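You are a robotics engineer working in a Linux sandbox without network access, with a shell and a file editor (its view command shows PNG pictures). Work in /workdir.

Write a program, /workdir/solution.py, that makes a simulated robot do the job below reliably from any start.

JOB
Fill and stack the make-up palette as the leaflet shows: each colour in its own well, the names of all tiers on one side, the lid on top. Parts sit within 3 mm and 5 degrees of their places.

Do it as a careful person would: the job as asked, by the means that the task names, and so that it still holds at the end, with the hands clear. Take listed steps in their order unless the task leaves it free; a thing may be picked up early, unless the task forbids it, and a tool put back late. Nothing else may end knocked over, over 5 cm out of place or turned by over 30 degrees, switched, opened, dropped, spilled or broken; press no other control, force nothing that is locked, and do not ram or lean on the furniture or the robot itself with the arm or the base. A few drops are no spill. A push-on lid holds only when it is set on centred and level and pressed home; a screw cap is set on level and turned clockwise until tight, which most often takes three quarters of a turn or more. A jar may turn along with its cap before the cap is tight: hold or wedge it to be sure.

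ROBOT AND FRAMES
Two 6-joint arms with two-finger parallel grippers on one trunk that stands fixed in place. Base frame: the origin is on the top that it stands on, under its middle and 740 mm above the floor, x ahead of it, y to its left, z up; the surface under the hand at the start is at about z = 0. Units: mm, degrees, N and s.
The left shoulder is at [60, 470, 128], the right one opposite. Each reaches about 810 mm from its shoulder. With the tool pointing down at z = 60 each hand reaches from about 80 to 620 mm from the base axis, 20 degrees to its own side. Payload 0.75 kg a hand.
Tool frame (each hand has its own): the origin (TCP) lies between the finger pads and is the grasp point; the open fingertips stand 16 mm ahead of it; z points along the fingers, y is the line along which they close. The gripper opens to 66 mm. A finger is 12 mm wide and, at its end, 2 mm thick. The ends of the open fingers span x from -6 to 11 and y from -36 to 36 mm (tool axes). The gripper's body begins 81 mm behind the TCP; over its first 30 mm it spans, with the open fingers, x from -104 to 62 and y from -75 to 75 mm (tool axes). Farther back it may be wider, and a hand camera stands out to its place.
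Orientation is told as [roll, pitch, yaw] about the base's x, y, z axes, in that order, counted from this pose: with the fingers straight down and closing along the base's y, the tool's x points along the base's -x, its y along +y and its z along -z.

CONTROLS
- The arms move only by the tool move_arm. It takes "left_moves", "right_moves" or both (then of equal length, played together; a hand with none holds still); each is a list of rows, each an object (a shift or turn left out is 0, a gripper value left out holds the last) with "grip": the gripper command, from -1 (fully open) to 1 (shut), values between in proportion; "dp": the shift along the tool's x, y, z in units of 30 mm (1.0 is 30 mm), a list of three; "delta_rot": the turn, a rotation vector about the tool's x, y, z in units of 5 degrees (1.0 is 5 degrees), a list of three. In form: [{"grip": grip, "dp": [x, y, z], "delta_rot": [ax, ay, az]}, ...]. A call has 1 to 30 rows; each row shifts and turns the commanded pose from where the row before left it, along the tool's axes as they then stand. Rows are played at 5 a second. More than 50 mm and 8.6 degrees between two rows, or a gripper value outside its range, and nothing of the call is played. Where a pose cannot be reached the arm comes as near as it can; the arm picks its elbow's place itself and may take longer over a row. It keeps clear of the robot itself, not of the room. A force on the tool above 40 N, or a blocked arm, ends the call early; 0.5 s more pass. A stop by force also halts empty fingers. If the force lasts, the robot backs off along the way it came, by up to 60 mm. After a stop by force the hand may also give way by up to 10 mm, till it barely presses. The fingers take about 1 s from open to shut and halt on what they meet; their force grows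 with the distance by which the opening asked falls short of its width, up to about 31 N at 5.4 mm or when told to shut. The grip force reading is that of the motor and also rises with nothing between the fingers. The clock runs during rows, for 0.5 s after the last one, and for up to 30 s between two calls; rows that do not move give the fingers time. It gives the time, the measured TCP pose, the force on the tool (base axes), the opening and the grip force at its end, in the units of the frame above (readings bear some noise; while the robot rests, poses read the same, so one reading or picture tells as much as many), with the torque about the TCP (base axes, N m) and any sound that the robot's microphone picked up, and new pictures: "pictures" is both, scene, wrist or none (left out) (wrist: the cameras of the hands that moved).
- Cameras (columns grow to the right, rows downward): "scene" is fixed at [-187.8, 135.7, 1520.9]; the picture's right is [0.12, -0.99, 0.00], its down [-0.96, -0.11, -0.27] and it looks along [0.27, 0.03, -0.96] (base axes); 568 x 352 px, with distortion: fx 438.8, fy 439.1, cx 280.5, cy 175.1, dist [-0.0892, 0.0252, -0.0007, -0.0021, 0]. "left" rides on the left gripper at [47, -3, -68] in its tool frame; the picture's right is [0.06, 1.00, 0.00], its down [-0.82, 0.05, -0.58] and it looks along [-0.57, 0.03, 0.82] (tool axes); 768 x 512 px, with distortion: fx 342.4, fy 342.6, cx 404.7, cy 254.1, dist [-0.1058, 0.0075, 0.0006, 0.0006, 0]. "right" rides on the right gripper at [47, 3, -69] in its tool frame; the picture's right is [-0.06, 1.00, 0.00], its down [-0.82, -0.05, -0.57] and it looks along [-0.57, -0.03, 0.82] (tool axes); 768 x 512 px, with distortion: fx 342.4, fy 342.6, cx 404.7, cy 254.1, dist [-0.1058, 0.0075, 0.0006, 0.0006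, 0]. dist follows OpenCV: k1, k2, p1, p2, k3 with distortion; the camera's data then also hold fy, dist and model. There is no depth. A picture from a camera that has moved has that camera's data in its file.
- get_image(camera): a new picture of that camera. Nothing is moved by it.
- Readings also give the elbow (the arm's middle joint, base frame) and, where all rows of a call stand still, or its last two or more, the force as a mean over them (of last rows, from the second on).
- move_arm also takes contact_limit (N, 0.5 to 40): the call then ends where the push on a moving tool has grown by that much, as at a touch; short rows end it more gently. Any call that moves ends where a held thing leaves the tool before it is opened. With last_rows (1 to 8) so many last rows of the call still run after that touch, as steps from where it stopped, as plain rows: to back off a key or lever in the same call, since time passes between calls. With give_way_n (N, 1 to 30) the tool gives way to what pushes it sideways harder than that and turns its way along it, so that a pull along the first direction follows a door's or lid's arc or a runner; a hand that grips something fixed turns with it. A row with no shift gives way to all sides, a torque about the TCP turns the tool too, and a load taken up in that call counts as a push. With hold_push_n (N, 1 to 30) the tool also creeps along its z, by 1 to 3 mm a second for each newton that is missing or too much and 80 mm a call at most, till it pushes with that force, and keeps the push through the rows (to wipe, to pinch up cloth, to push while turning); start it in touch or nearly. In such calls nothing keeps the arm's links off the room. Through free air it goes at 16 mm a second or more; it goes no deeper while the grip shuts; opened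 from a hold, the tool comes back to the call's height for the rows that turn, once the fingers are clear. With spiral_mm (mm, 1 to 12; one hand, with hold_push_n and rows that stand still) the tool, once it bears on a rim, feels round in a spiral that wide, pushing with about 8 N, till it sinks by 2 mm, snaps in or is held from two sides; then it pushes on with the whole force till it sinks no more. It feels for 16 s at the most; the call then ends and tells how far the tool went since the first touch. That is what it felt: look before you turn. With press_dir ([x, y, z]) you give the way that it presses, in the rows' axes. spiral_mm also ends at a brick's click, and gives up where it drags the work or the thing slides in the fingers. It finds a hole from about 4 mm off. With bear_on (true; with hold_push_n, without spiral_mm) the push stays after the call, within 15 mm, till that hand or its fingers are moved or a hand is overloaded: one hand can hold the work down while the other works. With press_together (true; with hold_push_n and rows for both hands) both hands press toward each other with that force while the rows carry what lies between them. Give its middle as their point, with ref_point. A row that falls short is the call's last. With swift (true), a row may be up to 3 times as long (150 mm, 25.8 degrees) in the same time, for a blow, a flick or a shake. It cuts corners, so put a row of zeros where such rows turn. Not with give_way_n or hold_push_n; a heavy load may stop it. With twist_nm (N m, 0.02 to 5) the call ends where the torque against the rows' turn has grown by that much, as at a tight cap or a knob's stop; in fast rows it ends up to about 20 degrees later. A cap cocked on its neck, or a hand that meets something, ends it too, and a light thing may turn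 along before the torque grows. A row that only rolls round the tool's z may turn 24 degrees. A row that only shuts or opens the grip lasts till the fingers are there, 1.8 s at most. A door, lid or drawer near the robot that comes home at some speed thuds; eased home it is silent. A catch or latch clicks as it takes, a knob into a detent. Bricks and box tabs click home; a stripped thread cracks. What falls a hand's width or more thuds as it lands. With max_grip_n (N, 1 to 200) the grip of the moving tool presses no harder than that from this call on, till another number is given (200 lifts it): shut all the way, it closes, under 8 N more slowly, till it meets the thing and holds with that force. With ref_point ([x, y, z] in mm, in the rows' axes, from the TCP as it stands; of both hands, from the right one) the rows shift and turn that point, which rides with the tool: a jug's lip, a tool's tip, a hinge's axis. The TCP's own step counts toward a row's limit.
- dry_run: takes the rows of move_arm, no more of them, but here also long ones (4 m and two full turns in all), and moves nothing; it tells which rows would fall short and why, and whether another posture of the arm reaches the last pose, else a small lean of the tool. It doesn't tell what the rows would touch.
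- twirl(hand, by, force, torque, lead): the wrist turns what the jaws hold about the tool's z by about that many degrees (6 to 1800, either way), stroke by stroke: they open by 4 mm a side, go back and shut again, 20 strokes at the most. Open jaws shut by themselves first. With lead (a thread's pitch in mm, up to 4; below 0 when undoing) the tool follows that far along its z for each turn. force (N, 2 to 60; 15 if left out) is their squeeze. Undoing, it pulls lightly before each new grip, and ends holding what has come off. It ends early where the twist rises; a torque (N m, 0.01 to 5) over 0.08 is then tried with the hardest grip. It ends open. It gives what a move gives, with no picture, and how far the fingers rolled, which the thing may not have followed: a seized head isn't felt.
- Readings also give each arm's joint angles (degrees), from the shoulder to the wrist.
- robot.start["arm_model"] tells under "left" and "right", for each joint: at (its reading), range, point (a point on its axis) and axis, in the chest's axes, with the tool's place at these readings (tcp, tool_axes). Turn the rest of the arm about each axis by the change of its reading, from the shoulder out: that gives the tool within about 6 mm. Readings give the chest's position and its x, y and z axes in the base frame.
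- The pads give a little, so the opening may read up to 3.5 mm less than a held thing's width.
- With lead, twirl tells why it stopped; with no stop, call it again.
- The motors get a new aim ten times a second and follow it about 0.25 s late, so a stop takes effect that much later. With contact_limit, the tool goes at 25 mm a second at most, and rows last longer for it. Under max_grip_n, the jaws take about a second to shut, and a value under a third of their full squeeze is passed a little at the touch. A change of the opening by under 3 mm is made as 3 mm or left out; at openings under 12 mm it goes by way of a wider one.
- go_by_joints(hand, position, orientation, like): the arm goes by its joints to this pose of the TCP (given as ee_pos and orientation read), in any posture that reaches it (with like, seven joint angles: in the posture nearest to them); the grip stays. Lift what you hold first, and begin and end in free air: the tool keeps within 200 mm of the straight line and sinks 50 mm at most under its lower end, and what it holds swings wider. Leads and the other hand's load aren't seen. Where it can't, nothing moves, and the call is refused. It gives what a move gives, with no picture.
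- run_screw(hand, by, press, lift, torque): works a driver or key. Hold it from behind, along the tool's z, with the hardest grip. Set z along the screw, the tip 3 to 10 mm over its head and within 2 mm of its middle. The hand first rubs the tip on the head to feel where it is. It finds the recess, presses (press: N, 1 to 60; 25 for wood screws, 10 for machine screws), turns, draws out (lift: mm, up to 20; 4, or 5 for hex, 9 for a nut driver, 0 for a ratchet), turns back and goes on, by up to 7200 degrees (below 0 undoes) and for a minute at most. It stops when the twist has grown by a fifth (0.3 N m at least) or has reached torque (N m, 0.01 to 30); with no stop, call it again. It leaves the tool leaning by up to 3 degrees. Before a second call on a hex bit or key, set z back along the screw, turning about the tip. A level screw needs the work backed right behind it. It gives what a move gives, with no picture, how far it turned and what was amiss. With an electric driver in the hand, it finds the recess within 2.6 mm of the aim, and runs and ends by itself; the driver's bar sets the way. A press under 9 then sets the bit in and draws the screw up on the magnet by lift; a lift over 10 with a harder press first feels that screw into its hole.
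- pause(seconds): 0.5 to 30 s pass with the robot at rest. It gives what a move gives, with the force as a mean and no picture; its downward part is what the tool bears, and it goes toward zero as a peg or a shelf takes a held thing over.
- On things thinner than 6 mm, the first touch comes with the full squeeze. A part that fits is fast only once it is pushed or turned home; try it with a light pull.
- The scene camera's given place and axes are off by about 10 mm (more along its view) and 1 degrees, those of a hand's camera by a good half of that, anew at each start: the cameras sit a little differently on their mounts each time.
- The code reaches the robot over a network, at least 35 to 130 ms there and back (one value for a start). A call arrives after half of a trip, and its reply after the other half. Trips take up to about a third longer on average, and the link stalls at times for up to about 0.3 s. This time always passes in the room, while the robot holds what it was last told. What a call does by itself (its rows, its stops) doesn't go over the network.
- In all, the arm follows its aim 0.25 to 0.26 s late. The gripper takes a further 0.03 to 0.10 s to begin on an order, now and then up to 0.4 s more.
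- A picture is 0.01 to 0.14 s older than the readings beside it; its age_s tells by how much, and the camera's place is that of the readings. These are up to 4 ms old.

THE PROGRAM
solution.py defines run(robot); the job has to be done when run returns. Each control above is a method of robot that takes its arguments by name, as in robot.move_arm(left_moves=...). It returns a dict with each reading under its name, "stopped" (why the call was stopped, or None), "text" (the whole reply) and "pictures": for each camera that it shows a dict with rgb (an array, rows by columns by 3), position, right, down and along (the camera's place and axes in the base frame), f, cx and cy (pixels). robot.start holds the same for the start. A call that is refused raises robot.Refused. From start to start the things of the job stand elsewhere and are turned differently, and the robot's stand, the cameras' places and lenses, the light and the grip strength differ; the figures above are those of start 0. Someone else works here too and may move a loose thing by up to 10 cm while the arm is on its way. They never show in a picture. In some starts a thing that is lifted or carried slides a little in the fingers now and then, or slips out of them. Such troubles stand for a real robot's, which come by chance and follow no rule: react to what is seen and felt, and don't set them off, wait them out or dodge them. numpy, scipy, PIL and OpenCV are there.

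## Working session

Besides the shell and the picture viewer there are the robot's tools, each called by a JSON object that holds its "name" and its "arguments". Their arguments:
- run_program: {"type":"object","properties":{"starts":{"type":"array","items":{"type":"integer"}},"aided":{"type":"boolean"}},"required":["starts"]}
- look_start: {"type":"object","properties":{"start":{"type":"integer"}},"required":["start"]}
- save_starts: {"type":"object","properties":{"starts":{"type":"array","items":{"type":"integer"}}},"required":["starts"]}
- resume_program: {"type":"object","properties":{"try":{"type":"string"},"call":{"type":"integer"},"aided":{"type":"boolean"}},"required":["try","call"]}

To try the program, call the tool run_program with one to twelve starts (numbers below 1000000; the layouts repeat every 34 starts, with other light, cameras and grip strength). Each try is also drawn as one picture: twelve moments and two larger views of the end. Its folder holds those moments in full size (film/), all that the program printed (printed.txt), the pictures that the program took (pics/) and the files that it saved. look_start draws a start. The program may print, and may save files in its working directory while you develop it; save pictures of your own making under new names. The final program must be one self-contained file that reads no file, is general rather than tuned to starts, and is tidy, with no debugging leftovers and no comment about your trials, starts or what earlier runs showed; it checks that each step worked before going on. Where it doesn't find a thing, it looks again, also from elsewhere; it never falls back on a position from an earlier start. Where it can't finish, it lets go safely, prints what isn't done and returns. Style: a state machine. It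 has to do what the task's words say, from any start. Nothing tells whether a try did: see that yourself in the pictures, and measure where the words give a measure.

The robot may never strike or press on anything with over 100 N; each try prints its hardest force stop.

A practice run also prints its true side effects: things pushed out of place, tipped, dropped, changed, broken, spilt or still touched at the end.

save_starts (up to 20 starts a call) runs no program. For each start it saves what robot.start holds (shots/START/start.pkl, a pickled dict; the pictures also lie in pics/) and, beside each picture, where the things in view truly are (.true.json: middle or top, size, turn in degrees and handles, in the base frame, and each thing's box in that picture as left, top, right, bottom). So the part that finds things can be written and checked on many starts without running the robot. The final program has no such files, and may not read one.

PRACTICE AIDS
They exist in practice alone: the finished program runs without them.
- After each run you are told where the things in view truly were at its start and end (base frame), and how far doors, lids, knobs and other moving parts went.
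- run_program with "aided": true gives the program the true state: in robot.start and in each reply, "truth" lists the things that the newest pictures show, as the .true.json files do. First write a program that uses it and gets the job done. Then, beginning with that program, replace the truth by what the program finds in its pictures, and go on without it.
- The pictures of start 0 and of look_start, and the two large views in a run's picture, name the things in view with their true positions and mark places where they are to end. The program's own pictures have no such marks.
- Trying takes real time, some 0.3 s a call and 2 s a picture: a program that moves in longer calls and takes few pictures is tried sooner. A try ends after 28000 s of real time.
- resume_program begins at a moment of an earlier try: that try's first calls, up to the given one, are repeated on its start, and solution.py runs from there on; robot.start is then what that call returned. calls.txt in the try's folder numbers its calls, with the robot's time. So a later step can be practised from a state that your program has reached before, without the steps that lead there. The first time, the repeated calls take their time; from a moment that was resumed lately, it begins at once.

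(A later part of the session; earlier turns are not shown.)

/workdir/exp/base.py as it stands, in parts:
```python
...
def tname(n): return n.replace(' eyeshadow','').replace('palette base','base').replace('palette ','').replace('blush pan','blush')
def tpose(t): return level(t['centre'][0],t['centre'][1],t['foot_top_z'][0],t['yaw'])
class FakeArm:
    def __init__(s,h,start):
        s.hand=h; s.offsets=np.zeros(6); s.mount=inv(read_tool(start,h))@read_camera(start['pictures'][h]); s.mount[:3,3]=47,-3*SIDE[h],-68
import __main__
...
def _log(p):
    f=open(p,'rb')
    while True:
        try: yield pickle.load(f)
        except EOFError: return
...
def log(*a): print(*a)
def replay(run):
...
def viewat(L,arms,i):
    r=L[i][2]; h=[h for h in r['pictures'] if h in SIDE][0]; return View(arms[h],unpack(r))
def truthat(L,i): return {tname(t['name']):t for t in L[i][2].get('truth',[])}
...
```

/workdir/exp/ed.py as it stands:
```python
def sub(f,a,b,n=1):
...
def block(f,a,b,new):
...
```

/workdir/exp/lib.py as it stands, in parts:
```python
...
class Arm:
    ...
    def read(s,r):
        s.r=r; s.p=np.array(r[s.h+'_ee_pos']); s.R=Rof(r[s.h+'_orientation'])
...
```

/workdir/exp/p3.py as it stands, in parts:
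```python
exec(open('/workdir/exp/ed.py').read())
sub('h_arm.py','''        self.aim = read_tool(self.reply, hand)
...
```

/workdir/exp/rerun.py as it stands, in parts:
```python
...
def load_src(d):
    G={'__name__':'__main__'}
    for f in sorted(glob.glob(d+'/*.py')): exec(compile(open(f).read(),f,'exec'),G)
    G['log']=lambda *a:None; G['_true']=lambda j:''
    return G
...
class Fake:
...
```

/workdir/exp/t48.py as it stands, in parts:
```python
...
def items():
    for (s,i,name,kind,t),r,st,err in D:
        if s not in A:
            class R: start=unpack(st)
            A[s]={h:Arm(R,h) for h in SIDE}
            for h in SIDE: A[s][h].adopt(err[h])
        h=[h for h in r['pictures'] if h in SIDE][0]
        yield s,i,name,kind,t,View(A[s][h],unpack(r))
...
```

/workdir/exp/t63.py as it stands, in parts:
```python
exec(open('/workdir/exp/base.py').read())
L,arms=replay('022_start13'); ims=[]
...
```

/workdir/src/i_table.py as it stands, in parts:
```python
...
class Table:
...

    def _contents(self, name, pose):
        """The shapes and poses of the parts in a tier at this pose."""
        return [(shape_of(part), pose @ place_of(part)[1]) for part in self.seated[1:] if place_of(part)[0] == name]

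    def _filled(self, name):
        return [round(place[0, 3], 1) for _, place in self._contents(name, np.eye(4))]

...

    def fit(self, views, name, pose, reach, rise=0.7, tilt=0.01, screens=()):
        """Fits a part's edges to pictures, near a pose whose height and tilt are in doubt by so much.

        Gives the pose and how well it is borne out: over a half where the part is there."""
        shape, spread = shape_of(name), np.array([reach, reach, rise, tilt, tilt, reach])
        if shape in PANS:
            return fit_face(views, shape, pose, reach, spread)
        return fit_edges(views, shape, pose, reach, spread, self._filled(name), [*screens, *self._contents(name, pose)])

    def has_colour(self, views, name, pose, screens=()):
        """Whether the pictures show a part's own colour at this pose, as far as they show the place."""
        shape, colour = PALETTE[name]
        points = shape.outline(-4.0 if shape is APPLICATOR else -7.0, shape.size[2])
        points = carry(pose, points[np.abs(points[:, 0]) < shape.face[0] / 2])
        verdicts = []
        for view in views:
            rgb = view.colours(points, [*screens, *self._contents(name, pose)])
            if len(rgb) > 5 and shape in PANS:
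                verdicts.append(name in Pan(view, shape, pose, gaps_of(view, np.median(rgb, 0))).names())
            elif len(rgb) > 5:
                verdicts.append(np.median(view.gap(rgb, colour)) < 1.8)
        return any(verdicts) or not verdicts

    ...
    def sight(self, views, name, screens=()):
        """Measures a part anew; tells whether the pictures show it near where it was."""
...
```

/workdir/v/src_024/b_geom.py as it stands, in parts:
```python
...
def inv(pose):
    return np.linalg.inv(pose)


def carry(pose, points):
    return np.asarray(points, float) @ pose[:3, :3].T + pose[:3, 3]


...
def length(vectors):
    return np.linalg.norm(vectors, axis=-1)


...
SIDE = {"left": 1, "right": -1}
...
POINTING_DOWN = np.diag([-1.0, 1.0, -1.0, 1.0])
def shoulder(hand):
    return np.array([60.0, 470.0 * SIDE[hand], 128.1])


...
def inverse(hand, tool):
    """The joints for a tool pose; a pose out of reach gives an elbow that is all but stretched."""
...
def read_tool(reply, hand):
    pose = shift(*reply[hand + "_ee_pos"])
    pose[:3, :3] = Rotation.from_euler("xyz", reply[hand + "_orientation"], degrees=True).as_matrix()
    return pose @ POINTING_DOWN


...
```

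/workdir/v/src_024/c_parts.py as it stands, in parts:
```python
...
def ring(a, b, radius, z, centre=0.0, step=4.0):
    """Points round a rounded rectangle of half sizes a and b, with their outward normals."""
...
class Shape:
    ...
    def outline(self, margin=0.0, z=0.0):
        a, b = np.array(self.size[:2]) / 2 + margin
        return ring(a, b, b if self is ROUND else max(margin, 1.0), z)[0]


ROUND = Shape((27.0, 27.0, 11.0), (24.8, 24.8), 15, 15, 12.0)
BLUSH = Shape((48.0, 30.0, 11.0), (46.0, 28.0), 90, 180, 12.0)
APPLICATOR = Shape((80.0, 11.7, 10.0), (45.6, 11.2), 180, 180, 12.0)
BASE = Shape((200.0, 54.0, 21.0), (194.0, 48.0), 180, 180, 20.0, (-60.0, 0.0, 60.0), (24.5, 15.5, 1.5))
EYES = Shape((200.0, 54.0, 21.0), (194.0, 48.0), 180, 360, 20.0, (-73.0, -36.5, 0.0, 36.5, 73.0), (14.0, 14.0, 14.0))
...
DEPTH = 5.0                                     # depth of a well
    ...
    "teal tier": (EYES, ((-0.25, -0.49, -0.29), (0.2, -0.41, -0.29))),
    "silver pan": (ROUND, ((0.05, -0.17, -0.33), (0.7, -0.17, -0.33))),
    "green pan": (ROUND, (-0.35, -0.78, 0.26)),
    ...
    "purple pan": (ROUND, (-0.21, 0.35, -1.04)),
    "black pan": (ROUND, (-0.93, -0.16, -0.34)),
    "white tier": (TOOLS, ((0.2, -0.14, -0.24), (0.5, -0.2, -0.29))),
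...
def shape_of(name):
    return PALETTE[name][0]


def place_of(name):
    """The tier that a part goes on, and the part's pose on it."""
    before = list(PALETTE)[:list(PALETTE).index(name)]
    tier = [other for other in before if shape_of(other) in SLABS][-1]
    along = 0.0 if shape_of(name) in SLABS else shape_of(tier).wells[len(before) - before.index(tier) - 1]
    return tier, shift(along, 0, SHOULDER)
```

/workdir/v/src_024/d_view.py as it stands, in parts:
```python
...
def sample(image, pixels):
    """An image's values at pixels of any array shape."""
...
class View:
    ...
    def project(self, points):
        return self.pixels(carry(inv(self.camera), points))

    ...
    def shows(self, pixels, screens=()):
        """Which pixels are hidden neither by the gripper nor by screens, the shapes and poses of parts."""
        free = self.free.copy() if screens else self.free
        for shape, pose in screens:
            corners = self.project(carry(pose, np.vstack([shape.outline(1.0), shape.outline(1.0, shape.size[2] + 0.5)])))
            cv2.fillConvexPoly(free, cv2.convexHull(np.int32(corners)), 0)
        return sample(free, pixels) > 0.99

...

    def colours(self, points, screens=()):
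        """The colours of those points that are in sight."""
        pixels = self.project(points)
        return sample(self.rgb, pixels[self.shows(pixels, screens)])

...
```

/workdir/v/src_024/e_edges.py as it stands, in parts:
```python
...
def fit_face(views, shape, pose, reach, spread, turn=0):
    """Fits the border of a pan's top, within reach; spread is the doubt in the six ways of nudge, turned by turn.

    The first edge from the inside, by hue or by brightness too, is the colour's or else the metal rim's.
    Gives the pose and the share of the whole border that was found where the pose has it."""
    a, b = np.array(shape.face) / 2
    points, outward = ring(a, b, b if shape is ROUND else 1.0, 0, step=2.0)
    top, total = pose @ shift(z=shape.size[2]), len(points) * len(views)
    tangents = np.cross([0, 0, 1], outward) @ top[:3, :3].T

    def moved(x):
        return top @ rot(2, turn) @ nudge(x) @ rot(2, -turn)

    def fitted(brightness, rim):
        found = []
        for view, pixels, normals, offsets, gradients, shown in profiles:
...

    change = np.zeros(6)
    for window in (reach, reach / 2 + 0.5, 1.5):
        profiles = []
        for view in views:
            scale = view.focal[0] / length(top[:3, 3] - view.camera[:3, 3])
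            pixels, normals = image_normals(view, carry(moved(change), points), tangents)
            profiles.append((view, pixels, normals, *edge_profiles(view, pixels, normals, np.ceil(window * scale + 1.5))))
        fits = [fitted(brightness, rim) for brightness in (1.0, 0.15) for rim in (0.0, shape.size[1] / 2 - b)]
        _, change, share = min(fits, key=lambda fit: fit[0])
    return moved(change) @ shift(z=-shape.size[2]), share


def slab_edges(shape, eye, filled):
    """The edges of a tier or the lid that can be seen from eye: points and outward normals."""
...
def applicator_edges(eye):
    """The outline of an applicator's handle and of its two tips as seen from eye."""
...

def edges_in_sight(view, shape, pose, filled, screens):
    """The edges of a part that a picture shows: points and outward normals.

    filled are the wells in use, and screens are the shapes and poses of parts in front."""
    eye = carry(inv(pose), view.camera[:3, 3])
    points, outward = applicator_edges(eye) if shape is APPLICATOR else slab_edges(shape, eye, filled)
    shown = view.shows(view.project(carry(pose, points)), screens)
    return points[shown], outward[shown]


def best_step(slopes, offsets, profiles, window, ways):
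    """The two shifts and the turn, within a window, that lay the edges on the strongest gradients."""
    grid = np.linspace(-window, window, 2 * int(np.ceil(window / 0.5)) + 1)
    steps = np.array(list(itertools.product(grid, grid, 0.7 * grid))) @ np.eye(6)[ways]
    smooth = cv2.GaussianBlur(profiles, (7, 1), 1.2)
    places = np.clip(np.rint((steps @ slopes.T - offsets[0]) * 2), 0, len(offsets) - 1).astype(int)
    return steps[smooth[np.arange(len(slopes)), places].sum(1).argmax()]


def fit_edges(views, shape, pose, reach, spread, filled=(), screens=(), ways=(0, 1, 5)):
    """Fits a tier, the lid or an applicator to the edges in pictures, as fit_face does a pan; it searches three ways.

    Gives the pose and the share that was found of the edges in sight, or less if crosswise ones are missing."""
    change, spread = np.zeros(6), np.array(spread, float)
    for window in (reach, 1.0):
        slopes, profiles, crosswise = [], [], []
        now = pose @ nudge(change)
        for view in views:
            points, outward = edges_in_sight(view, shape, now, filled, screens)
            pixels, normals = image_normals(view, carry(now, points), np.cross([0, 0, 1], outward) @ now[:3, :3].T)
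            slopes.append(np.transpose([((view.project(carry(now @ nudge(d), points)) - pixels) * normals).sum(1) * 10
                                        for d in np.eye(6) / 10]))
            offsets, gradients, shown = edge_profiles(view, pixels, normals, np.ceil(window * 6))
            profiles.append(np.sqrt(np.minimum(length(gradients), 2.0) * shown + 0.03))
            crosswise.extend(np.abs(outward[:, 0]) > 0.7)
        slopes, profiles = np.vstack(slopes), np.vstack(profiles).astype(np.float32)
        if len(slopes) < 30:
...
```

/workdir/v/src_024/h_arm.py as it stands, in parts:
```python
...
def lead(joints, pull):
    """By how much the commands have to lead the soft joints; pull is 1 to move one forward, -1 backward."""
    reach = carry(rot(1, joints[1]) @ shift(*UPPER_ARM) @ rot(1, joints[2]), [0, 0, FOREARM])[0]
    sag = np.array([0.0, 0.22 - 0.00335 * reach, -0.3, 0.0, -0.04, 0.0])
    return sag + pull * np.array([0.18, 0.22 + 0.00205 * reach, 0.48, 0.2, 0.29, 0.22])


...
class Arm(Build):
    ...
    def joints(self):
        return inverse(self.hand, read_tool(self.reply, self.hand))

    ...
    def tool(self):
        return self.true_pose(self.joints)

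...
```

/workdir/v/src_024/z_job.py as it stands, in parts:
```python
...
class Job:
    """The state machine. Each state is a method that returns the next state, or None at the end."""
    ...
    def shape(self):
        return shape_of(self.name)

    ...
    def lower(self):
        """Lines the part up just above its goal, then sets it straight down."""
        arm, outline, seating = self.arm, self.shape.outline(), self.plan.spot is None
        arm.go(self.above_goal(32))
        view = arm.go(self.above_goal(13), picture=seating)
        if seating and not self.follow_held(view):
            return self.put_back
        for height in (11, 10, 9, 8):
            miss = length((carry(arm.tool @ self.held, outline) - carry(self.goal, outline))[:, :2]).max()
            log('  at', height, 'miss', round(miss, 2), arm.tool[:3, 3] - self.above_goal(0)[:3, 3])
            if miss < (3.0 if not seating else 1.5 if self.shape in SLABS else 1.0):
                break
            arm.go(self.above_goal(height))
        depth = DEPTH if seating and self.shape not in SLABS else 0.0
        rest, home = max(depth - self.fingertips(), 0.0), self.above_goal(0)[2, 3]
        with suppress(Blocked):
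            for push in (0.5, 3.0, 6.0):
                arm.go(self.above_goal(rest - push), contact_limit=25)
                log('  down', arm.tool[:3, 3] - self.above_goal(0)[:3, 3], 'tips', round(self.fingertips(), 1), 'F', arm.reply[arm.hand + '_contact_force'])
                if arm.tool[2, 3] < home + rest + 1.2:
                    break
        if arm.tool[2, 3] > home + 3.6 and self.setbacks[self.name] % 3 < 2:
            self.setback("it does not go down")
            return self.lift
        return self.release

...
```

View /workdir/v/a.png

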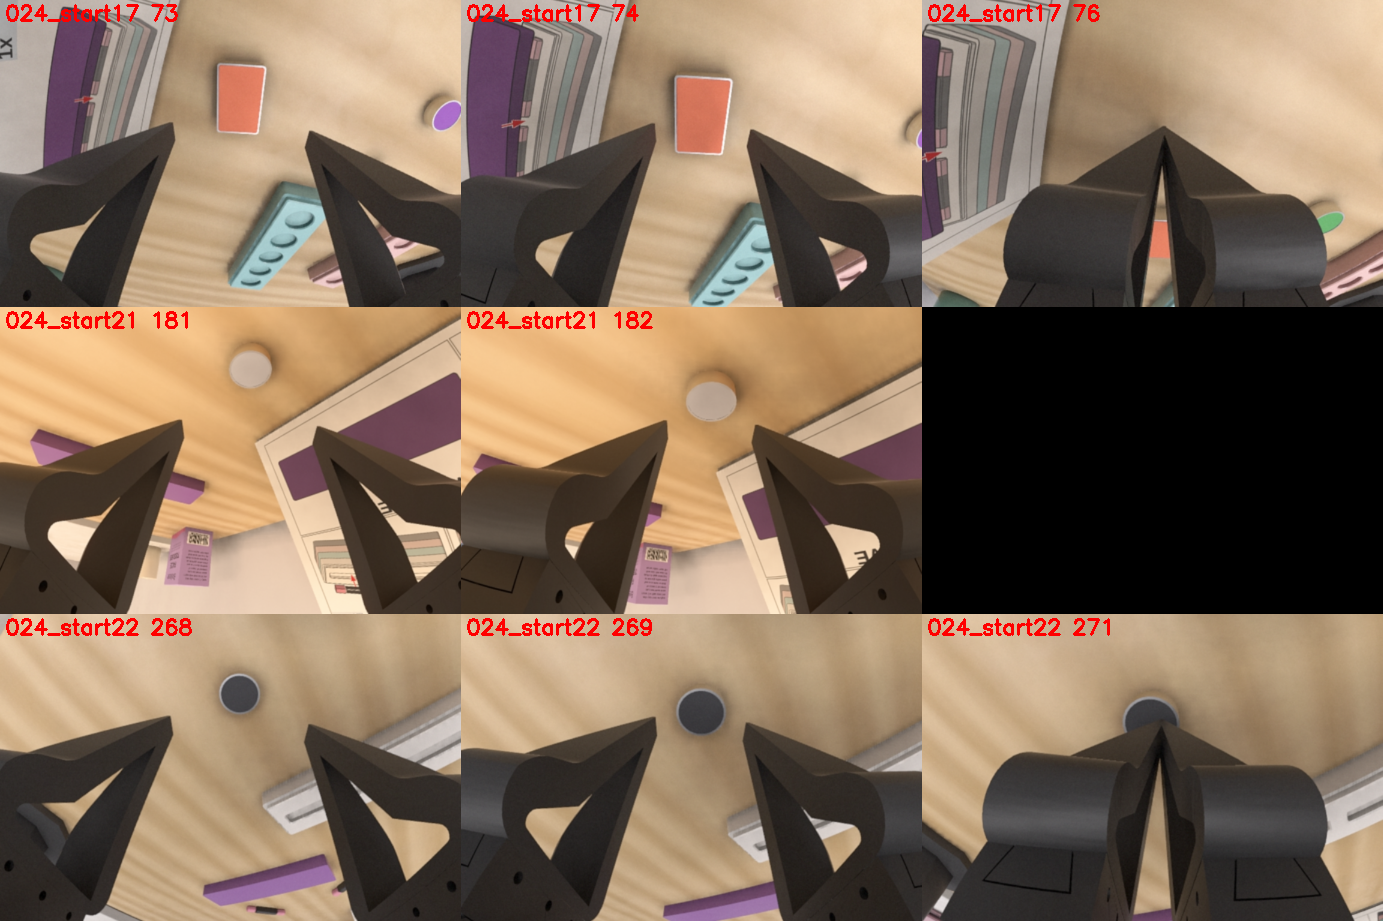

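```bash
cd /workdir; sed -n 344,346p runs/024_start22/out.txt; cat > exp/t1.py <<'E'
exec(open('/workdir/exp/base.py').read())
for run,a,b,h,name in (('024_start21',180,188,'left','silver pan'),('024_start22',267,281,None,'black pan')):
    L,arms=replay(run)
    for i in range(a,b):
        n,k,r=L[i]
        hs=[x[:-6] for x in k if x.endswith('_moves')] or [k.get('hand')]
        hand=hs[0]; A=arms[hand]; A.reply=r
        T=truthat(L,i).get(name)
        print(i,n,hand,'tool',A.tool[:3,3],'read',np.array(r[hand+'_ee_pos']),'F',r[hand+'_contact_force'],'w',r[hand+'_width'],r['stopped'],T and (T['centre'],T['foot_top_z']),A.joints.round(0))
        if r.get('pictures') and T:
            v=viewat(L,arms,i); P=tpose(T); p,q=fit_face([v],ROUND,P,6.0,np.array([6,6,10,0.1,0.1,1])); print('     free fit - truth',p[:3,3]-P[:3,3],round(q,2))
E
timeout 500 python3 exp/t1.py
```

```text
CHOOSE purple pan [call 266]
PREPARE black pan [call 267]
  plan left turn 180 -180 pitch 0 cost 0.3 spot False
180 go_by_joints left tool [258.91  73.85 108.  ] read [256.5  73.6 107.3] F [0.1, 1.9, -0.6] w 65.3 None ([446.0, -50.0, 6.0], [0.0, 11.0]) [-63.  19.  87.  -1.  74.  22.]
181 move_arm left tool [446.16 -49.11  79.66] read [444.8 -48.5  78.4] F [6.2, -9.9, 1.7] w 65.3 None ([446.0, -50.0, 6.0], [0.0, 11.0]) [-53.  53.  36.  -0.  70.  -6.]
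     free fit - truth [1.28 0.58 1.73] 1.0
182 move_arm left tool [447.51 -49.33  46.56] read [446.3 -48.5  45.3] F [0.7, -0.3, 2.0] w 42.6 None ([446.0, -50.0, 6.0], [0.0, 11.0]) [-53.  54.  40.  -0.  65.  -6.]
     free fit - truth [1.58 0.71 1.16] 1.0
183 move_arm left tool [447.02 -46.98  21.28] read [445.9 -46.   20. ] F [-5.4, 8.5, -0.8] w 42.6 None ([446.0, -50.0, 6.0], [0.0, 11.0]) [-53.  55.  43.  -0.  62.  -6.]
184 move_arm left tool [448.13 -50.35  29.17] read [447.  -49.4  27.9] F [-0.6, -1.5, 1.0] w 42.6 None ([446.0, -50.0, 6.0], [0.0, 11.0]) [-53.  55.  41.  -0.  63.  -6.]
185 move_arm left tool [448.53 -50.35  29.28] read [447.4 -49.4  28. ] F [5.0, -5.4, -0.1] w 42.6 None ([446.0, -50.0, 6.0], [0.0, 11.0]) [-53.  55.  41.  -0.  63.  -6.]
186 move_arm left tool [448.84 -49.75  29.39] read [447.7 -48.8  28.1] F [-3.6, 4.3, 0.0] w 38.6 None ([446.0, -50.0, 6.0], [0.0, 11.0]) [-53.  55.  41.  -0.  63.  -6.]
187 move_arm left tool [448.62 -49.26  40.49] read [447.4 -48.4  39.2] F [0.0, 0.3, -4.1] w 38.6 None ([446.0, -50.0, 6.0], [0.0, 11.0]) [-53.  55.  39.  -0.  66.  -6.]
267 go_by_joints left tool [301.59 179.29 115.43] read [299.9 182.5 115.4] F [1.1, -2.4, 0.6] w 65.8 None ([81.0, -96.0, 6.0], [0.0, 11.0]) [-50.   6. 104.  -1.  70. -63.]
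268 move_arm left tool [ 87.94 -98.86  74.58] read [ 89.  -95.1  74.8] F [1.4, -13.6, 1.3] w 65.8 None ([81.0, -96.0, 6.0], [0.0, 11.0]) [-87.  49.  41.  -1.  90. -53.]
     free fit - truth [ 1.18 -0.86 -0.14] 1.0
269 move_arm left tool [ 86.65 -99.47  44.06] read [ 87.7 -95.7  44.3] F [1.1, 1.9, 2.4] w 42.8 None ([81.0, -96.0, 6.0], [0.0, 11.0]) [-87.  51.  45.  -1.  85. -53.]
     free fit - truth [ 1.62 -0.93  0.  ] 1.0
270 move_arm left tool [ 86.35 -99.19  22.26] read [ 87.4 -95.4  22.5] F [-0.3, -0.3, 1.9] w 42.8 None ([81.0, -96.0, 6.0], [0.0, 11.0]) [-87.  51.  48.  -1.  82. -53.]
271 move_arm left tool [  86.93 -100.88   27.67] read [ 88.  -97.1  27.9] F [-0.9, 5.7, -0.4] w 0.0 None ([79.0, -102.0, 6.0], [0.0, 11.0]) [-87.  51.  47.  -1.  82. -53.]
     free fit - truth [ 0.69 -0.38  0.55] 0.5
272 move_arm left tool [  86.83 -101.58   29.26] read [ 87.9 -97.8  29.5] F [-0.5, 6.4, -1.7] w 39.0 None ([79.0, -102.0, 6.0], [0.0, 11.0]) [-87.  51.  47.  -1.  82. -53.]
273 move_arm left tool [  86.84 -101.07   41.76] read [ 87.9 -97.3  42. ] F [0.0, -2.6, -2.7] w 39.0 None ([79.0, -102.0, 6.0], [0.0, 11.0]) [-87.  51.  45.  -1.  85. -53.]
274 go_by_joints left tool [  86.34 -100.66   41.55] read [ 87.4 -96.9  41.8] F [1.1, -9.8, 1.1] w 39.0 None ([79.0, -102.0, 6.0], [0.0, 11.0]) [-87.  51.  45.  -1.  84. -53.]
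275 move_arm left tool [  85.12 -100.05   71.35] read [ 86.2 -96.3  71.6] F [1.0, -14.4, 0.4] w 66.0 None ([79.0, -102.0, 6.0], [0.0, 11.0]) [-87.  50.  40.  -1.  90. -23.]
     free fit - truth [ 0.98 -0.71 -0.75] 1.0
276 move_arm left tool [  81.9  -103.85   40.82] read [  83.  -100.1   41.1] F [-0.2, 12.9, -1.0] w 43.0 None ([79.0, -102.0, 6.0], [0.0, 11.0]) [-87.  53.  41.  -1.  87. -24.]
     free fit - truth [ 0.84 -0.67 -0.03] 1.0
277 move_arm left tool [  81.71 -104.46   18.21] read [  82.8 -100.7   18.5] F [-0.6, 1.5, 0.4] w 43.0 None ([79.0, -102.0, 6.0], [0.0, 11.0]) [-87.  54.  43.  -1.  84. -23.]
278 move_arm left tool [  81.79 -106.16   20.03] read [  82.9 -102.4   20.3] F [-0.2, -0.8, -3.1] w 43.0 None ([79.0, -102.0, 6.0], [0.0, 11.0]) [-87.  54.  43.  -1.  84. -23.]
279 move_arm left tool [  81.59 -106.36   19.43] read [  82.7 -102.6   19.7] F [0.8, 2.0, -0.7] w 25.9 None ([78.0, -101.0, 6.0], [0.0, 11.0]) [-87.  54.  43.  -1.  83. -23.]
     free fit - truth [ 1.67 -1.46  0.64] 0.67
280 move_arm left tool [  81.86 -107.64   51.85] read [  83.  -103.9   52.1] F [0.2, -12.8, -0.8] w 25.9 None ([79.0, -103.0, 38.0], [33.0, 44.0]) [-87.  53.  39.  -1.  88. -23.]
```

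```bash
cd /workdir; cat > exp/t1.py <<'E'
exec(open('/workdir/exp/base.py').read())
rows=[]
for run in sorted(os.listdir('/workdir/runs')):
    if run[:3] not in('023','024'): continue
    L=[(n,k,{a:b for a,b in r.items() if a!='pictures'}) for n,k,r in _log(f'/workdir/runs/{run}/log.pk')]
    for i in range(2,len(L)):
        n,k,r=L[i]
        if 'max_grip_n' not in k or 'refused' in r: continue
        h=[x[:-6] for x in k if x.endswith('_moves')][0]
        mv=k[h+'_moves']; closing=mv[-2]['grip']>0.99
        p=L[i-1][2]; a=read_tool(p,h); b=read_tool(r,h); ja,jb=inverse(h,a),inverse(h,b)
        d=sum(a[:3,:3]@np.array(m.get('dp',[0,0,0]))*30 for m in mv)
        rows.append((int(run[:3]),int(run[9:]),i,h=='left',closing,length(a[:2,3]-shoulder(h)[:2]),b[2,3]-a[2,3],length(b[:2,3]-a[:2,3]),d[2],*(jb-ja)[:3],ja[2],p[h+'_contact_force'][2],r[h+'_contact_force'][2]))
R=np.array(rows,float); np.save('/workdir/v/grips.npy',R)
for c in (1,0):
    S=R[R[:,4]==c]
    for lo,hi in ((0,300),(300,400),(400,480),(480,540),(540,580),(580,700)):
        s=S[(S[:,5]>=lo)&(S[:,5]<hi)]
        if len(s): print('closing' if c else 'opening',lo,hi,len(s),'dz',np.percentile(s[:,6],[0,10,50,90,100]),'xy',np.percentile(s[:,7],[50,90,100]),'cmd dz',np.percentile(s[:,8],[10,50,90]))
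S=R[(R[:,4]==1)]; print(S[np.argsort(-np.abs(S[:,6]))[:14]])
E
timeout 550 python3 exp/t1.py
```

```text
closing 0 300 41 dz [-0.3 -0.2  0.   0.1  0.5] xy [0.36 0.71 0.92] cmd dz [3.15 4.24 5.61]
closing 300 400 42 dz [-0.6 -0.2  0.   0.1  1.4] xy [0.31 0.76 1.39] cmd dz [6.13 7.61 9.14]
closing 400 480 61 dz [-0.9 -0.3 -0.1  0.2  1. ] xy [0.32 0.9  1.43] cmd dz [ 8.83 10.52 11.92]
closing 480 540 54 dz [-1.3  -0.67  0.    0.4   1.5 ] xy [0.5  1.06 1.41] cmd dz [-8.05 12.41 14.27]
closing 540 580 28 dz [-2.5  -1.61 -0.1   1.74  5.4 ] xy [0.46 1.38 1.8 ] cmd dz [-10.55  14.42  15.89]
closing 580 700 16 dz [-1.6  -1.15  0.1   2.2   2.7 ] xy [0.47 1.29 1.58] cmd dz [13.31 15.64 17.27]
opening 0 300 10 dz [-0.3  -0.21 -0.1  -0.09  0.  ] xy [0.55 0.82 1.  ] cmd dz [4.13 4.38 4.62]
opening 300 400 37 dz [-0.2  -0.1   0.    0.34  0.8 ] xy [0.41 1.16 1.49] cmd dz [ 7.6   8.78 11.87]
opening 400 480 85 dz [-0.4 -0.1  0.1  0.3  2.5] xy [0.36 1.02 1.65] cmd dz [10.15 11.63 13.31]
opening 480 540 57 dz [-0.9  -0.14  0.2   1.22  3.5 ] xy [0.45 1.24 3.05] cmd dz [11.57 13.86 15.96]
opening 540 580 21 dz [-0.8 -0.2  0.1  1.   1.6] xy [0.58 1.9  4.25] cmd dz [-1.41 16.1  22.75]
opening 580 700 15 dz [-1.6  -0.38  0.1   0.58  1.  ] xy [0.67 2.18 2.61] cmd dz [-0.85 16.62 18.86]
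[[ 24.    22.   271.     1.     1.   566.06   5.4    1.8   15.04   0.08  -0.19  -0.67  47.56   1.9   -0.4 ]
 [ 23.    19.   158.     0.     1.   597.76   2.7    0.4   15.01  -0.05  -0.12  -0.29  48.35   2.5    0.3 ]
 [ 24.    22.   106.     1.     1.   568.3   -2.5    0.22 -15.28  -0.01  -0.1    0.67  46.24  -4.2    0.2 ]
 [ 23.    19.   283.     0.     1.   555.71  -2.4    1.78  14.71  -0.01   0.01   0.45  55.8    2.6   -0.3 ]
 [ 23.    20.    52.     0.     1.   576.34   2.4    0.64  15.75   0.     0.04  -0.54  40.56   2.9    0.1 ]
 [ 24.    23.   123.     1.     1.   601.85   2.4    0.5   16.51   0.02  -0.01  -0.45  43.51   2.5   -0.1 ]
 [ 23.    15.   358.     1.     1.   579.41   2.3    0.5   14.33   0.03   0.01  -0.48  57.11   2.3   -0.7 ]
 [ 23.    15.   353.     1.     1.   578.37  -2.1    1.32  14.78  -0.07   0.02   0.37  57.44   1.9    0.2 ]
 [ 23.    18.   330.     1.     1.   590.     2.     1.58  14.9    0.04  -0.04  -0.3   39.28   1.6    0.4 ]
 [ 24.    22.   121.     0.     1.   581.97  -1.6    0.32  12.49   0.01   0.03   0.26  56.82   1.8   -0.1 ]
 [ 23.    17.    80.     1.     1.   480.8    1.5    1.36  11.67  -0.04   0.02  -0.36  81.34   2.2    1.2 ]
 [ 23.    19.    48.     1.     1.   554.88   1.5    0.5   13.51  -0.06  -0.09  -0.13  54.23   1.7    0.  ]
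 [ 23.    19.    81.     1.     1.   395.35   1.4    0.78  10.02   0.12   0.    -0.33 106.85   3.1   -0.3 ]
 [ 24.    24.    67.     1.     1.   550.56  -1.4    0.86  12.03   0.04  -0.05   0.37  55.86   2.3   -0.2 ]]
```

```bash
cd /workdir; cat > exp/aims.py <<'E'
exec(open('/workdir/exp/base.py').read())
def aims(run):
    L=[(n,k,{a:b for a,b in r.items() if a!='pictures'}) for n,k,r in _log(f'/workdir/runs/{run}/log.pk')]
    aim={h:read_tool(L[0][2],h) for h in SIDE}; out=[]
    for i,(n,k,r) in enumerate(L):
        if i==0 or 'refused' in r: continue
        if n=='go_by_joints':
            h=k['hand']; P=np.eye(4); P[:3,:3]=Rotation.from_euler('xyz',k['orientation'],degrees=True).as_matrix(); P=P@POINTING_DOWN; P[:3,3]=k['position']; aim[h]=P
        else:
            h=[x[:-6] for x in k if x.endswith('_moves')][0]
            for m in k[h+'_moves']:
                S=np.eye(4); S[:3,3]=np.array(m.get('dp',[0,0,0]))*30; S[:3,:3]=Rotation.from_rotvec(np.array(m.get('delta_rot',[0,0,0]))*5.,degrees=True).as_matrix(); aim[h]=aim[h]@S
        j=inverse(h,read_tool(r,h)); out.append((i,n,h,k,r,inverse(h,aim[h]),j,inverse(h,read_tool(L[i-1][2],h)) if 'refused' not in L[i-1][2] else j))
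    return out
if __name__=='__main__':
    for run,a,b in (('024_start22',264,281),('024_start21',179,190)):
        for i,n,h,k,r,c,j,j0 in aims(run):
            if a<=i<b: print(i,h[0],'grip' if 'max_grip_n' in k else n[:4],'moved',(j-j0)[:5],'cmd-act',(c-j)[:5],'model sag',lead(j,0)[1:3],'fr',(lead(j,1)-lead(j,0))[1:3],'t',r['time_s'])
E
timeout 550 python3 exp/aims.py
```

```text
264 l grip moved [-0.03 -0.04  0.02 -0.11 -0.38] cmd-act [ 0.11 -1.14 -0.19  0.13  0.24] model sag [-1.04 -0.3 ] fr [0.99 0.48] t 730.3
265 l move moved [ 0.01 -1.21 -1.28  0.03  2.49] cmd-act [ 0.07 -2.12 -0.4   0.   -0.07] model sag [-1.04 -0.3 ] fr [0.99 0.48] t 732.5
266 l move moved [ 0.09 -2.5  -3.16 -0.1   5.62] cmd-act [-0.01 -2.04 -0.72  0.13  0.2 ] model sag [-1.04 -0.3 ] fr [0.99 0.48] t 734.5
267 l go_b moved [-0.04 -0.03 -0.    0.09 -0.01] cmd-act [ 0.12 -1.11 -0.21 -0.07 -0.12] model sag [-1.04 -0.3 ] fr [0.99 0.48] t 735.4
268 l move moved [-37.19  42.86 -62.54   0.32  19.81] cmd-act [-0.17 -2.69 -0.18 -0.07 -0.13] model sag [-1.68 -0.3 ] fr [1.38 0.48] t 740.2
269 l move moved [-0.14  1.22  3.53  0.02 -4.39] cmd-act [-0.11 -0.63  0.24 -0.27 -0.22] model sag [-1.68 -0.3 ] fr [1.39 0.48] t 742.4
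270 l move moved [-0.03  0.79  2.69 -0.01 -3.48] cmd-act [-0.   -0.48  0.3  -0.33 -0.4 ] model sag [-1.68 -0.3 ] fr [1.38 0.48] t 744.5
271 l grip moved [ 0.08 -0.19 -0.67 -0.08  0.43] cmd-act [-0.05 -1.55  0.48  0.01 -0.53] model sag [-1.68 -0.3 ] fr [1.39 0.48] t 748.1
272 l grip moved [ 0.06  0.04 -0.38 -0.2   0.24] cmd-act [-0.02 -1.79  0.19  0.13 -0.35] model sag [-1.69 -0.3 ] fr [1.39 0.48] t 750.0
273 l move moved [-0.01 -0.39 -1.66  0.05  2.27] cmd-act [ 0.05 -3.13 -0.43 -0.12 -0.13] model sag [-1.69 -0.3 ] fr [1.39 0.48] t 752.3
274 l go_b moved [ 0.   -0.16  0.35 -0.14 -0.21] cmd-act [ 0.03 -1.61 -0.52  0.07  0.06] model sag [-1.68 -0.3 ] fr [1.39 0.48] t 753.1
275 l move moved [-0.2  -0.28 -5.17  0.24  5.88] cmd-act [-0.13 -3.12  0.27 -0.01 -0.39] model sag [-1.69 -0.3 ] fr [1.39 0.48] t 757.1
276 l move moved [-0.31  2.37  1.31 -0.08 -3.28] cmd-act [-0.13 -0.43 -0.68 -0.13  0.06] model sag [-1.7 -0.3] fr [1.4  0.48] t 759.4
277 l move moved [-0.01  1.15  2.12 -0.04 -3.18] cmd-act [-0.1  -0.78  0.01 -0.01 -0.43] model sag [-1.71 -0.3 ] fr [1.4  0.48] t 761.5
278 l move moved [ 0.01 -0.03 -0.29 -0.02 -0.12] cmd-act [-0.1  -3.36  0.33  0.05 -0.5 ] model sag [-1.71 -0.3 ] fr [1.4  0.48] t 763.5
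279 l grip moved [-0.   -0.07  0.25 -0.05 -0.31] cmd-act [ 0.02 -1.81 -0.5  -0.03  0.15] model sag [-1.71 -0.3 ] fr [1.4  0.48] t 766.3
280 l move moved [-0.   -1.   -4.29  0.08  4.88] cmd-act [ 0.02 -3.11 -0.19 -0.16  0.03] model sag [-1.71 -0.3 ] fr [1.4  0.48] t 768.6
179 l move moved [-0.03 -1.99 -3.41  0.05  5.4 ] cmd-act [-0.01 -2.26 -0.75 -0.02  0.22] model sag [-1.26 -0.3 ] fr [1.13 0.48] t 494.4
180 l go_b moved [-0.   -0.04  0.    0.06 -0.09] cmd-act [-0.01 -1.24 -0.38 -0.04  0.09] model sag [-1.26 -0.3 ] fr [1.13 0.48] t 495.3
181 l move moved [  9.74  33.86 -51.18   0.97  -3.3 ] cmd-act [ 0.11 -1.94 -0.73  0.    0.1 ] model sag [-1.71 -0.3 ] fr [1.4  0.48] t 499.0
182 l move moved [ 0.13  1.17  4.01 -0.09 -4.89] cmd-act [-0.02 -0.24 -0.77  0.22  0.58] model sag [-1.71 -0.3 ] fr [1.4  0.48] t 501.1
183 l move moved [ 0.02  1.04  2.67  0.31 -2.98] cmd-act [-0.08 -0.43 -0.57 -0.03 -0.09] model sag [-1.72 -0.3 ] fr [1.4  0.48] t 503.1
184 l move moved [-0.03  0.02 -1.39 -0.28  0.63] cmd-act [-0.07 -1.67  0.44  0.09 -0.84] model sag [-1.72 -0.3 ] fr [1.41 0.48] t 505.1
185 l move moved [-0.01 -0.02  0.04  0.13 -0.11] cmd-act [-0.04 -2.84  0.56  0.08 -0.63] model sag [-1.72 -0.3 ] fr [1.41 0.48] t 507.0
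186 l grip moved [ 0.01  0.02 -0.09  0.17  0.19] cmd-act [-0.02 -1.63 -0.32 -0.14 -0.23] model sag [-1.72 -0.3 ] fr [1.41 0.48] t 508.2
187 l move moved [-0.01 -0.11 -2.01  0.03  2.53] cmd-act [-0.01 -3.16 -0.17 -0.03 -0.23] model sag [-1.72 -0.3 ] fr [1.41 0.48] t 510.4
188 l go_b moved [-0.03 -0.08 -0.37 -0.05  0.34] cmd-act [ 0.02 -1.58  0.03  0.07 -0.46] model sag [-1.72 -0.3 ] fr [1.41 0.48] t 511.1
189 l move moved [ 63.78 -73.39  63.96  -1.3   29.7 ] cmd-act [ 0.38 -0.03 -0.47 -0.11 -0.14] model sag [-0.65 -0.3 ] fr [0.76 0.48] t 517.2
```

```bash
cd /workdir; cp -r src v/src_024b; cat exp/ed.py; cat > exp/e1.py <<'E'
exec(open('/workdir/exp/ed.py').read())
f='/workdir/src/e_edges.py'
block(f,'def edges_in_sight','def best_step','''def edges_in_sight(view, shape, pose, contents, screens):
    """The edges of a part and of its contents that a picture shows: points and outward normals.

    contents are the shapes and places of the parts in its wells; screens are the shapes and poses of parts in front."""
    def shown(points, normals, screens):
        clear = view.shows(view.project(carry(pose, points)), screens)
        return points[clear], normals[clear]

    eye, filled = carry(inv(pose), view.camera[:3, 3]), [place[0, 3] for _, place in contents]
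    own = applicator_edges(eye) if shape is APPLICATOR else slab_edges(shape, eye, filled)
    edges = [shown(*own, [*screens, *((part, pose @ place) for part, place in contents)])]
    for part, place in contents:
        points, normals = applicator_edges(eye - place[:3, 3]) if part is APPLICATOR else part.border(4.0)
        proud = points[:, 2] > DEPTH
        edges.append(shown(carry(place, points[proud]), normals[proud], screens))
    return [np.vstack(arrays) for arrays in zip(*edges)]


''')
sub(f,"def fit_edges(views, shape, pose, reach, spread, filled=(), screens=(), ways=(0, 1, 5)):","def fit_edges(views, shape, pose, reach, spread, contents=(), screens=(), ways=(0, 1, 5)):")
sub(f,"edges_in_sight(view, shape, now, filled, screens)","edges_in_sight(view, shape, now, contents, screens)")
sub(f,'''    a, b = np.array(shape.face) / 2
    points, outward = ring(a, b, b if shape is ROUND else 1.0, 0, step=2.0)
    top, total''','''    points, outward = shape.border(2.0)
    points = points * [1, 1, 0]
    top, total''')
sub(f,"for rim in (0.0, shape.size[1] / 2 - b)]","for rim in (0.0, (shape.size[1] - shape.face[1]) / 2)]")
f='/workdir/src/c_parts.py'
sub(f,'''max(margin, 1.0), z)[0]
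''','''max(margin, 1.0), z)[0]

    def border(self, step):
        """Points round a pan's coloured face, with their outward normals."""
        a, b = np.array(self.face) / 2
        return ring(a, b, b if self is ROUND else 1.0, self.size[2], step=step)
''')
f='/workdir/src/i_table.py'
block(f,'    def _contents','    def fit(','''    def _contents(self, name):
        """The shapes and places of the parts in a tier."""
        return [(shape_of(part), place_of(part)[1]) for part in self.seated[1:] if place_of(part)[0] == name]

    def blindness(self, view, name, screens):
        """The cost of a picture for showing few near edges that tell a tier's place, along its length and across it."""
        pose = self.poses[name]
        points, outward = edges_in_sight(view, shape_of(name), pose, self._contents(name), screens)
        nearness = (120 / length(carry(pose, points) - view.camera[:3, 3])) ** 2
        return (40 / (1 + nearness @ (np.abs(outward[:, :2]) > 0.7))).sum() + 20 * (len(points) < 40)

''')
sub(f,"return fit_edges(views, shape, pose, reach, spread, self._filled(name), [*screens, *self._contents(name, pose)])","return fit_edges(views, shape, pose, reach, spread, self._contents(name), screens)")
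sub(f,"rgb = view.colours(points, [*screens, *self._contents(name, pose)])","rgb = view.colours(points, screens)")
E
python3 exp/e1.py; grep -n "has_colour" src/*.py
```

```text
def sub(f,a,b,n=1):
    f='/workdir/src/'+f.replace('.py','')+'.py'; s=open(f).read(); assert s.count(a)>=1,(f,a); assert n!=1 or s.count(a)==1,('many',f,a); open(f,'w').write(s.replace(a,b))
def block(f,a,b,new):
    f='/workdir/src/'+f.replace('.py','')+'.py'; s=open(f).read(); i=s.index(a); j=s.index(b,i+1) if b else len(s); open(f,'w').write(s[:i]+new+s[j:])
src/i_table.py:114:    def has_colour(self, views, name, pose, screens=()):
src/i_table.py:145:        there = share > 0.5 and (name in self.seated or self.has_colour(views, name, pose, screens))
src/i_table.py:192:                    if share > 0.5 and self.has_colour(near[:2], name, pose):Traceback (most recent call last):
  File "/workdir/exp/e1.py", line 3, in <module>
    block(f,'def edges_in_sight','def best_step','''def edges_in_sight(view, shape, pose, contents, screens):
    ~~~~~^^^^^^^^^^^^^^^^^^^^^^^^^^^^^^^^^^^^^^^^^^^^^^^^^^^^^^^^^^^^^^^^^^^^^^^^^^^^^^^^^^^^^^^^^^^^^^^^^^^^
        """The edges of a part and of its contents that a picture shows: points and outward normals.
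        ^^^^^^^^^^^^^^^^^^^^^^^^^^^^^^^^^^^^^^^^^^^^^^^^^^^^^^^^^^^^^^^^^^^^^^^^^^^^^^^^^^^^^^^^^^^^
    ...<15 lines>...
    
    
    ''')
    ^^^^
  File "<string>", line 4, in block
FileNotFoundError: [Errno 2] No such file or directory: '/workdir/src//workdir/src/e_edges.py'
```

```bash
cd /workdir; sed -i "s#'/workdir/src/\([a-z_]*\).py'#'\1'#" exp/e1.py; cat >> exp/e1.py <<'E'
sub(f,"def has_colour(self, views, name, pose, screens=()):","def has_colour(self, views, name, pose):")
sub(f,"rgb = view.colours(points, screens)","rgb = view.colours(points)")
sub(f,"self.has_colour(views, name, pose, screens))","self.has_colour(views, name, pose))")
sub('d_view','''    def colours(self, points, screens=()):
        """The colours of those points that are in sight."""
        pixels = self.project(points)
        return sample(self.rgb, pixels[self.shows(pixels, screens)])''','''    def colours(self, points):
        """The colours of those points that are in sight."""
        pixels = self.project(points)
        return sample(self.rgb, pixels[self.shows(pixels)])''')
E
python3 exp/e1.py; grep -n "colours(" src/*.py | cut -c1-170; cat exp/hook.py; cat exp/rerun.py | head -40
```

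```text
src/d_view.py:90:    def colours(self, points):
src/f_find.py:67:        return self.view.is_wood(self.view.colours(around)).sum() >= 0.3 * len(around)
src/i_table.py:118:            rgb = view.colours(points)
src/i_table.py:129:        gaps = gaps_of(shaded, np.median(view.colours(carry(pose, shape.outline(-7.0, shape.size[2]))), 0))
src/i_table.py:186:                    near = sorted(views, key=lambda view: length(view.camera[:3, 3] - pose[:3, 3]) / (len(view.colours(marks)) + 0.1))
exec(open('/workdir/exp/rerun.py').read())
import io,contextlib
src=sys.argv[1]
for run in sys.argv[2:]:
    G=load_src(src); R=Fake(run); G['REC']=R
    Job=G['Job']; rec=[]; tabs=[]
    fh=Job.follow_held; ins=Job.inspect; ch=Job.choose
    def follow_held(s,view): rec.append(('held',R.n,s.name,s.held.copy(),s.plan.turn)); return fh(s,view)
    def inspect(s): rec.append(('grip',R.n,s.name,s.held.copy(),s.plan.turn)); return ins(s)
    def choose(s):
        if not tabs: tabs.append(1); pickle.dump(dict(s.table.__dict__),open(f'/workdir/v/table_{run}.pkl','wb')); pickle.dump({a.hand:a.errors for a in s.arms},open(f'/workdir/v/err_{run}.pkl','wb'))
        return ch(s)
    Job.follow_held=follow_held; Job.inspect=inspect; Job.choose=choose
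    with contextlib.redirect_stdout(io.StringIO()):
        try: Job(R).run()
        except Done as e: print(e,file=sys.stderr)
    pickle.dump(rec,open(f'/workdir/v/held_{run}.pkl','wb')); print(run,R.n,len(rec))
"""replays a logged run through the Job of a source dir; hooks may be set"""
import sys,glob,pickle; sys.path.insert(0,'/workdir')
import numpy as np, cv2
def load_src(d):
    G={'__name__':'__main__'}
    for f in sorted(glob.glob(d+'/*.py')): exec(compile(open(f).read(),f,'exec'),G)
    G['log']=lambda *a:None; G['_true']=lambda j:''
    return G
class Done(Exception): pass
class Fake:
    class Refused(Exception): pass
    def __init__(s,run):
        s.f=open(f'/workdir/runs/{run}/log.pk','rb'); s.n=-1; s.start=s.next()
    def next(s,name=None):
        try: n,k,r=pickle.load(s.f)
        except EOFError: raise Done()
        s.n+=1
        if name and n!=name: raise Done(f'diverged at {s.n}')
        if 'refused' in r: raise s.Refused(r['refused'])
        if r.get('pictures'): r['pictures']={c:dict(p,rgb=cv2.imdecode(p['rgb'],1)) for c,p in r['pictures'].items()}
        s.last=r; return r
    def __getattr__(s,name): return lambda **k: s.next(name)
```

```bash
cd /workdir; cat > exp/hooksight.py <<'E'
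exec(open('/workdir/exp/rerun.py').read())
import io,contextlib
src=sys.argv[1]
for run in sys.argv[2:]:
    G=load_src(src); R=Fake(run); G['REC']=R
    Table=G['Table']; rec=[]; sg=Table.sight; Job=G['Job']; ch=Job.choose; tabs=[]
    def sight(s,views,name,screens=()):
        before=s.poses[name].copy(); ok=sg(s,views,name,screens)
        if name in s.seated: rec.append((R.n,name,before,s.poses[name].copy(),ok,list(s.seated),[([n for n in G['PALETTE'] if G['shape_of'](n) is a][0],p) for a,p in screens]))
        return ok
    def choose(s):
        if not tabs: tabs.append(1); pickle.dump(dict(s.table.__dict__),open(f'/workdir/v/table_{run}.pkl','wb')); pickle.dump({a.hand:a.errors for a in s.arms},open(f'/workdir/v/err_{run}.pkl','wb'))
        return ch(s)
    Table.sight=sight; Job.choose=choose
    with contextlib.redirect_stdout(io.StringIO()):
        try: Job(R).run()
        except Done as e: print(e,file=sys.stderr)
    pickle.dump(rec,open(f'/workdir/v/sight_{run}.pkl','wb')); print(run,R.n,len(rec))
E
(timeout 560 python3 exp/hooksight.py v/src_024 024_start23 024_start21 024_start17 & timeout 560 python3 exp/hooksight.py v/src_024 024_start22 024_start25 024_start24; wait)
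```

```text
024_start22 388 35
024_start25 312 35
024_start24 159 12
024_start23 465 59
024_start21 323 36
024_start17 159 11
```

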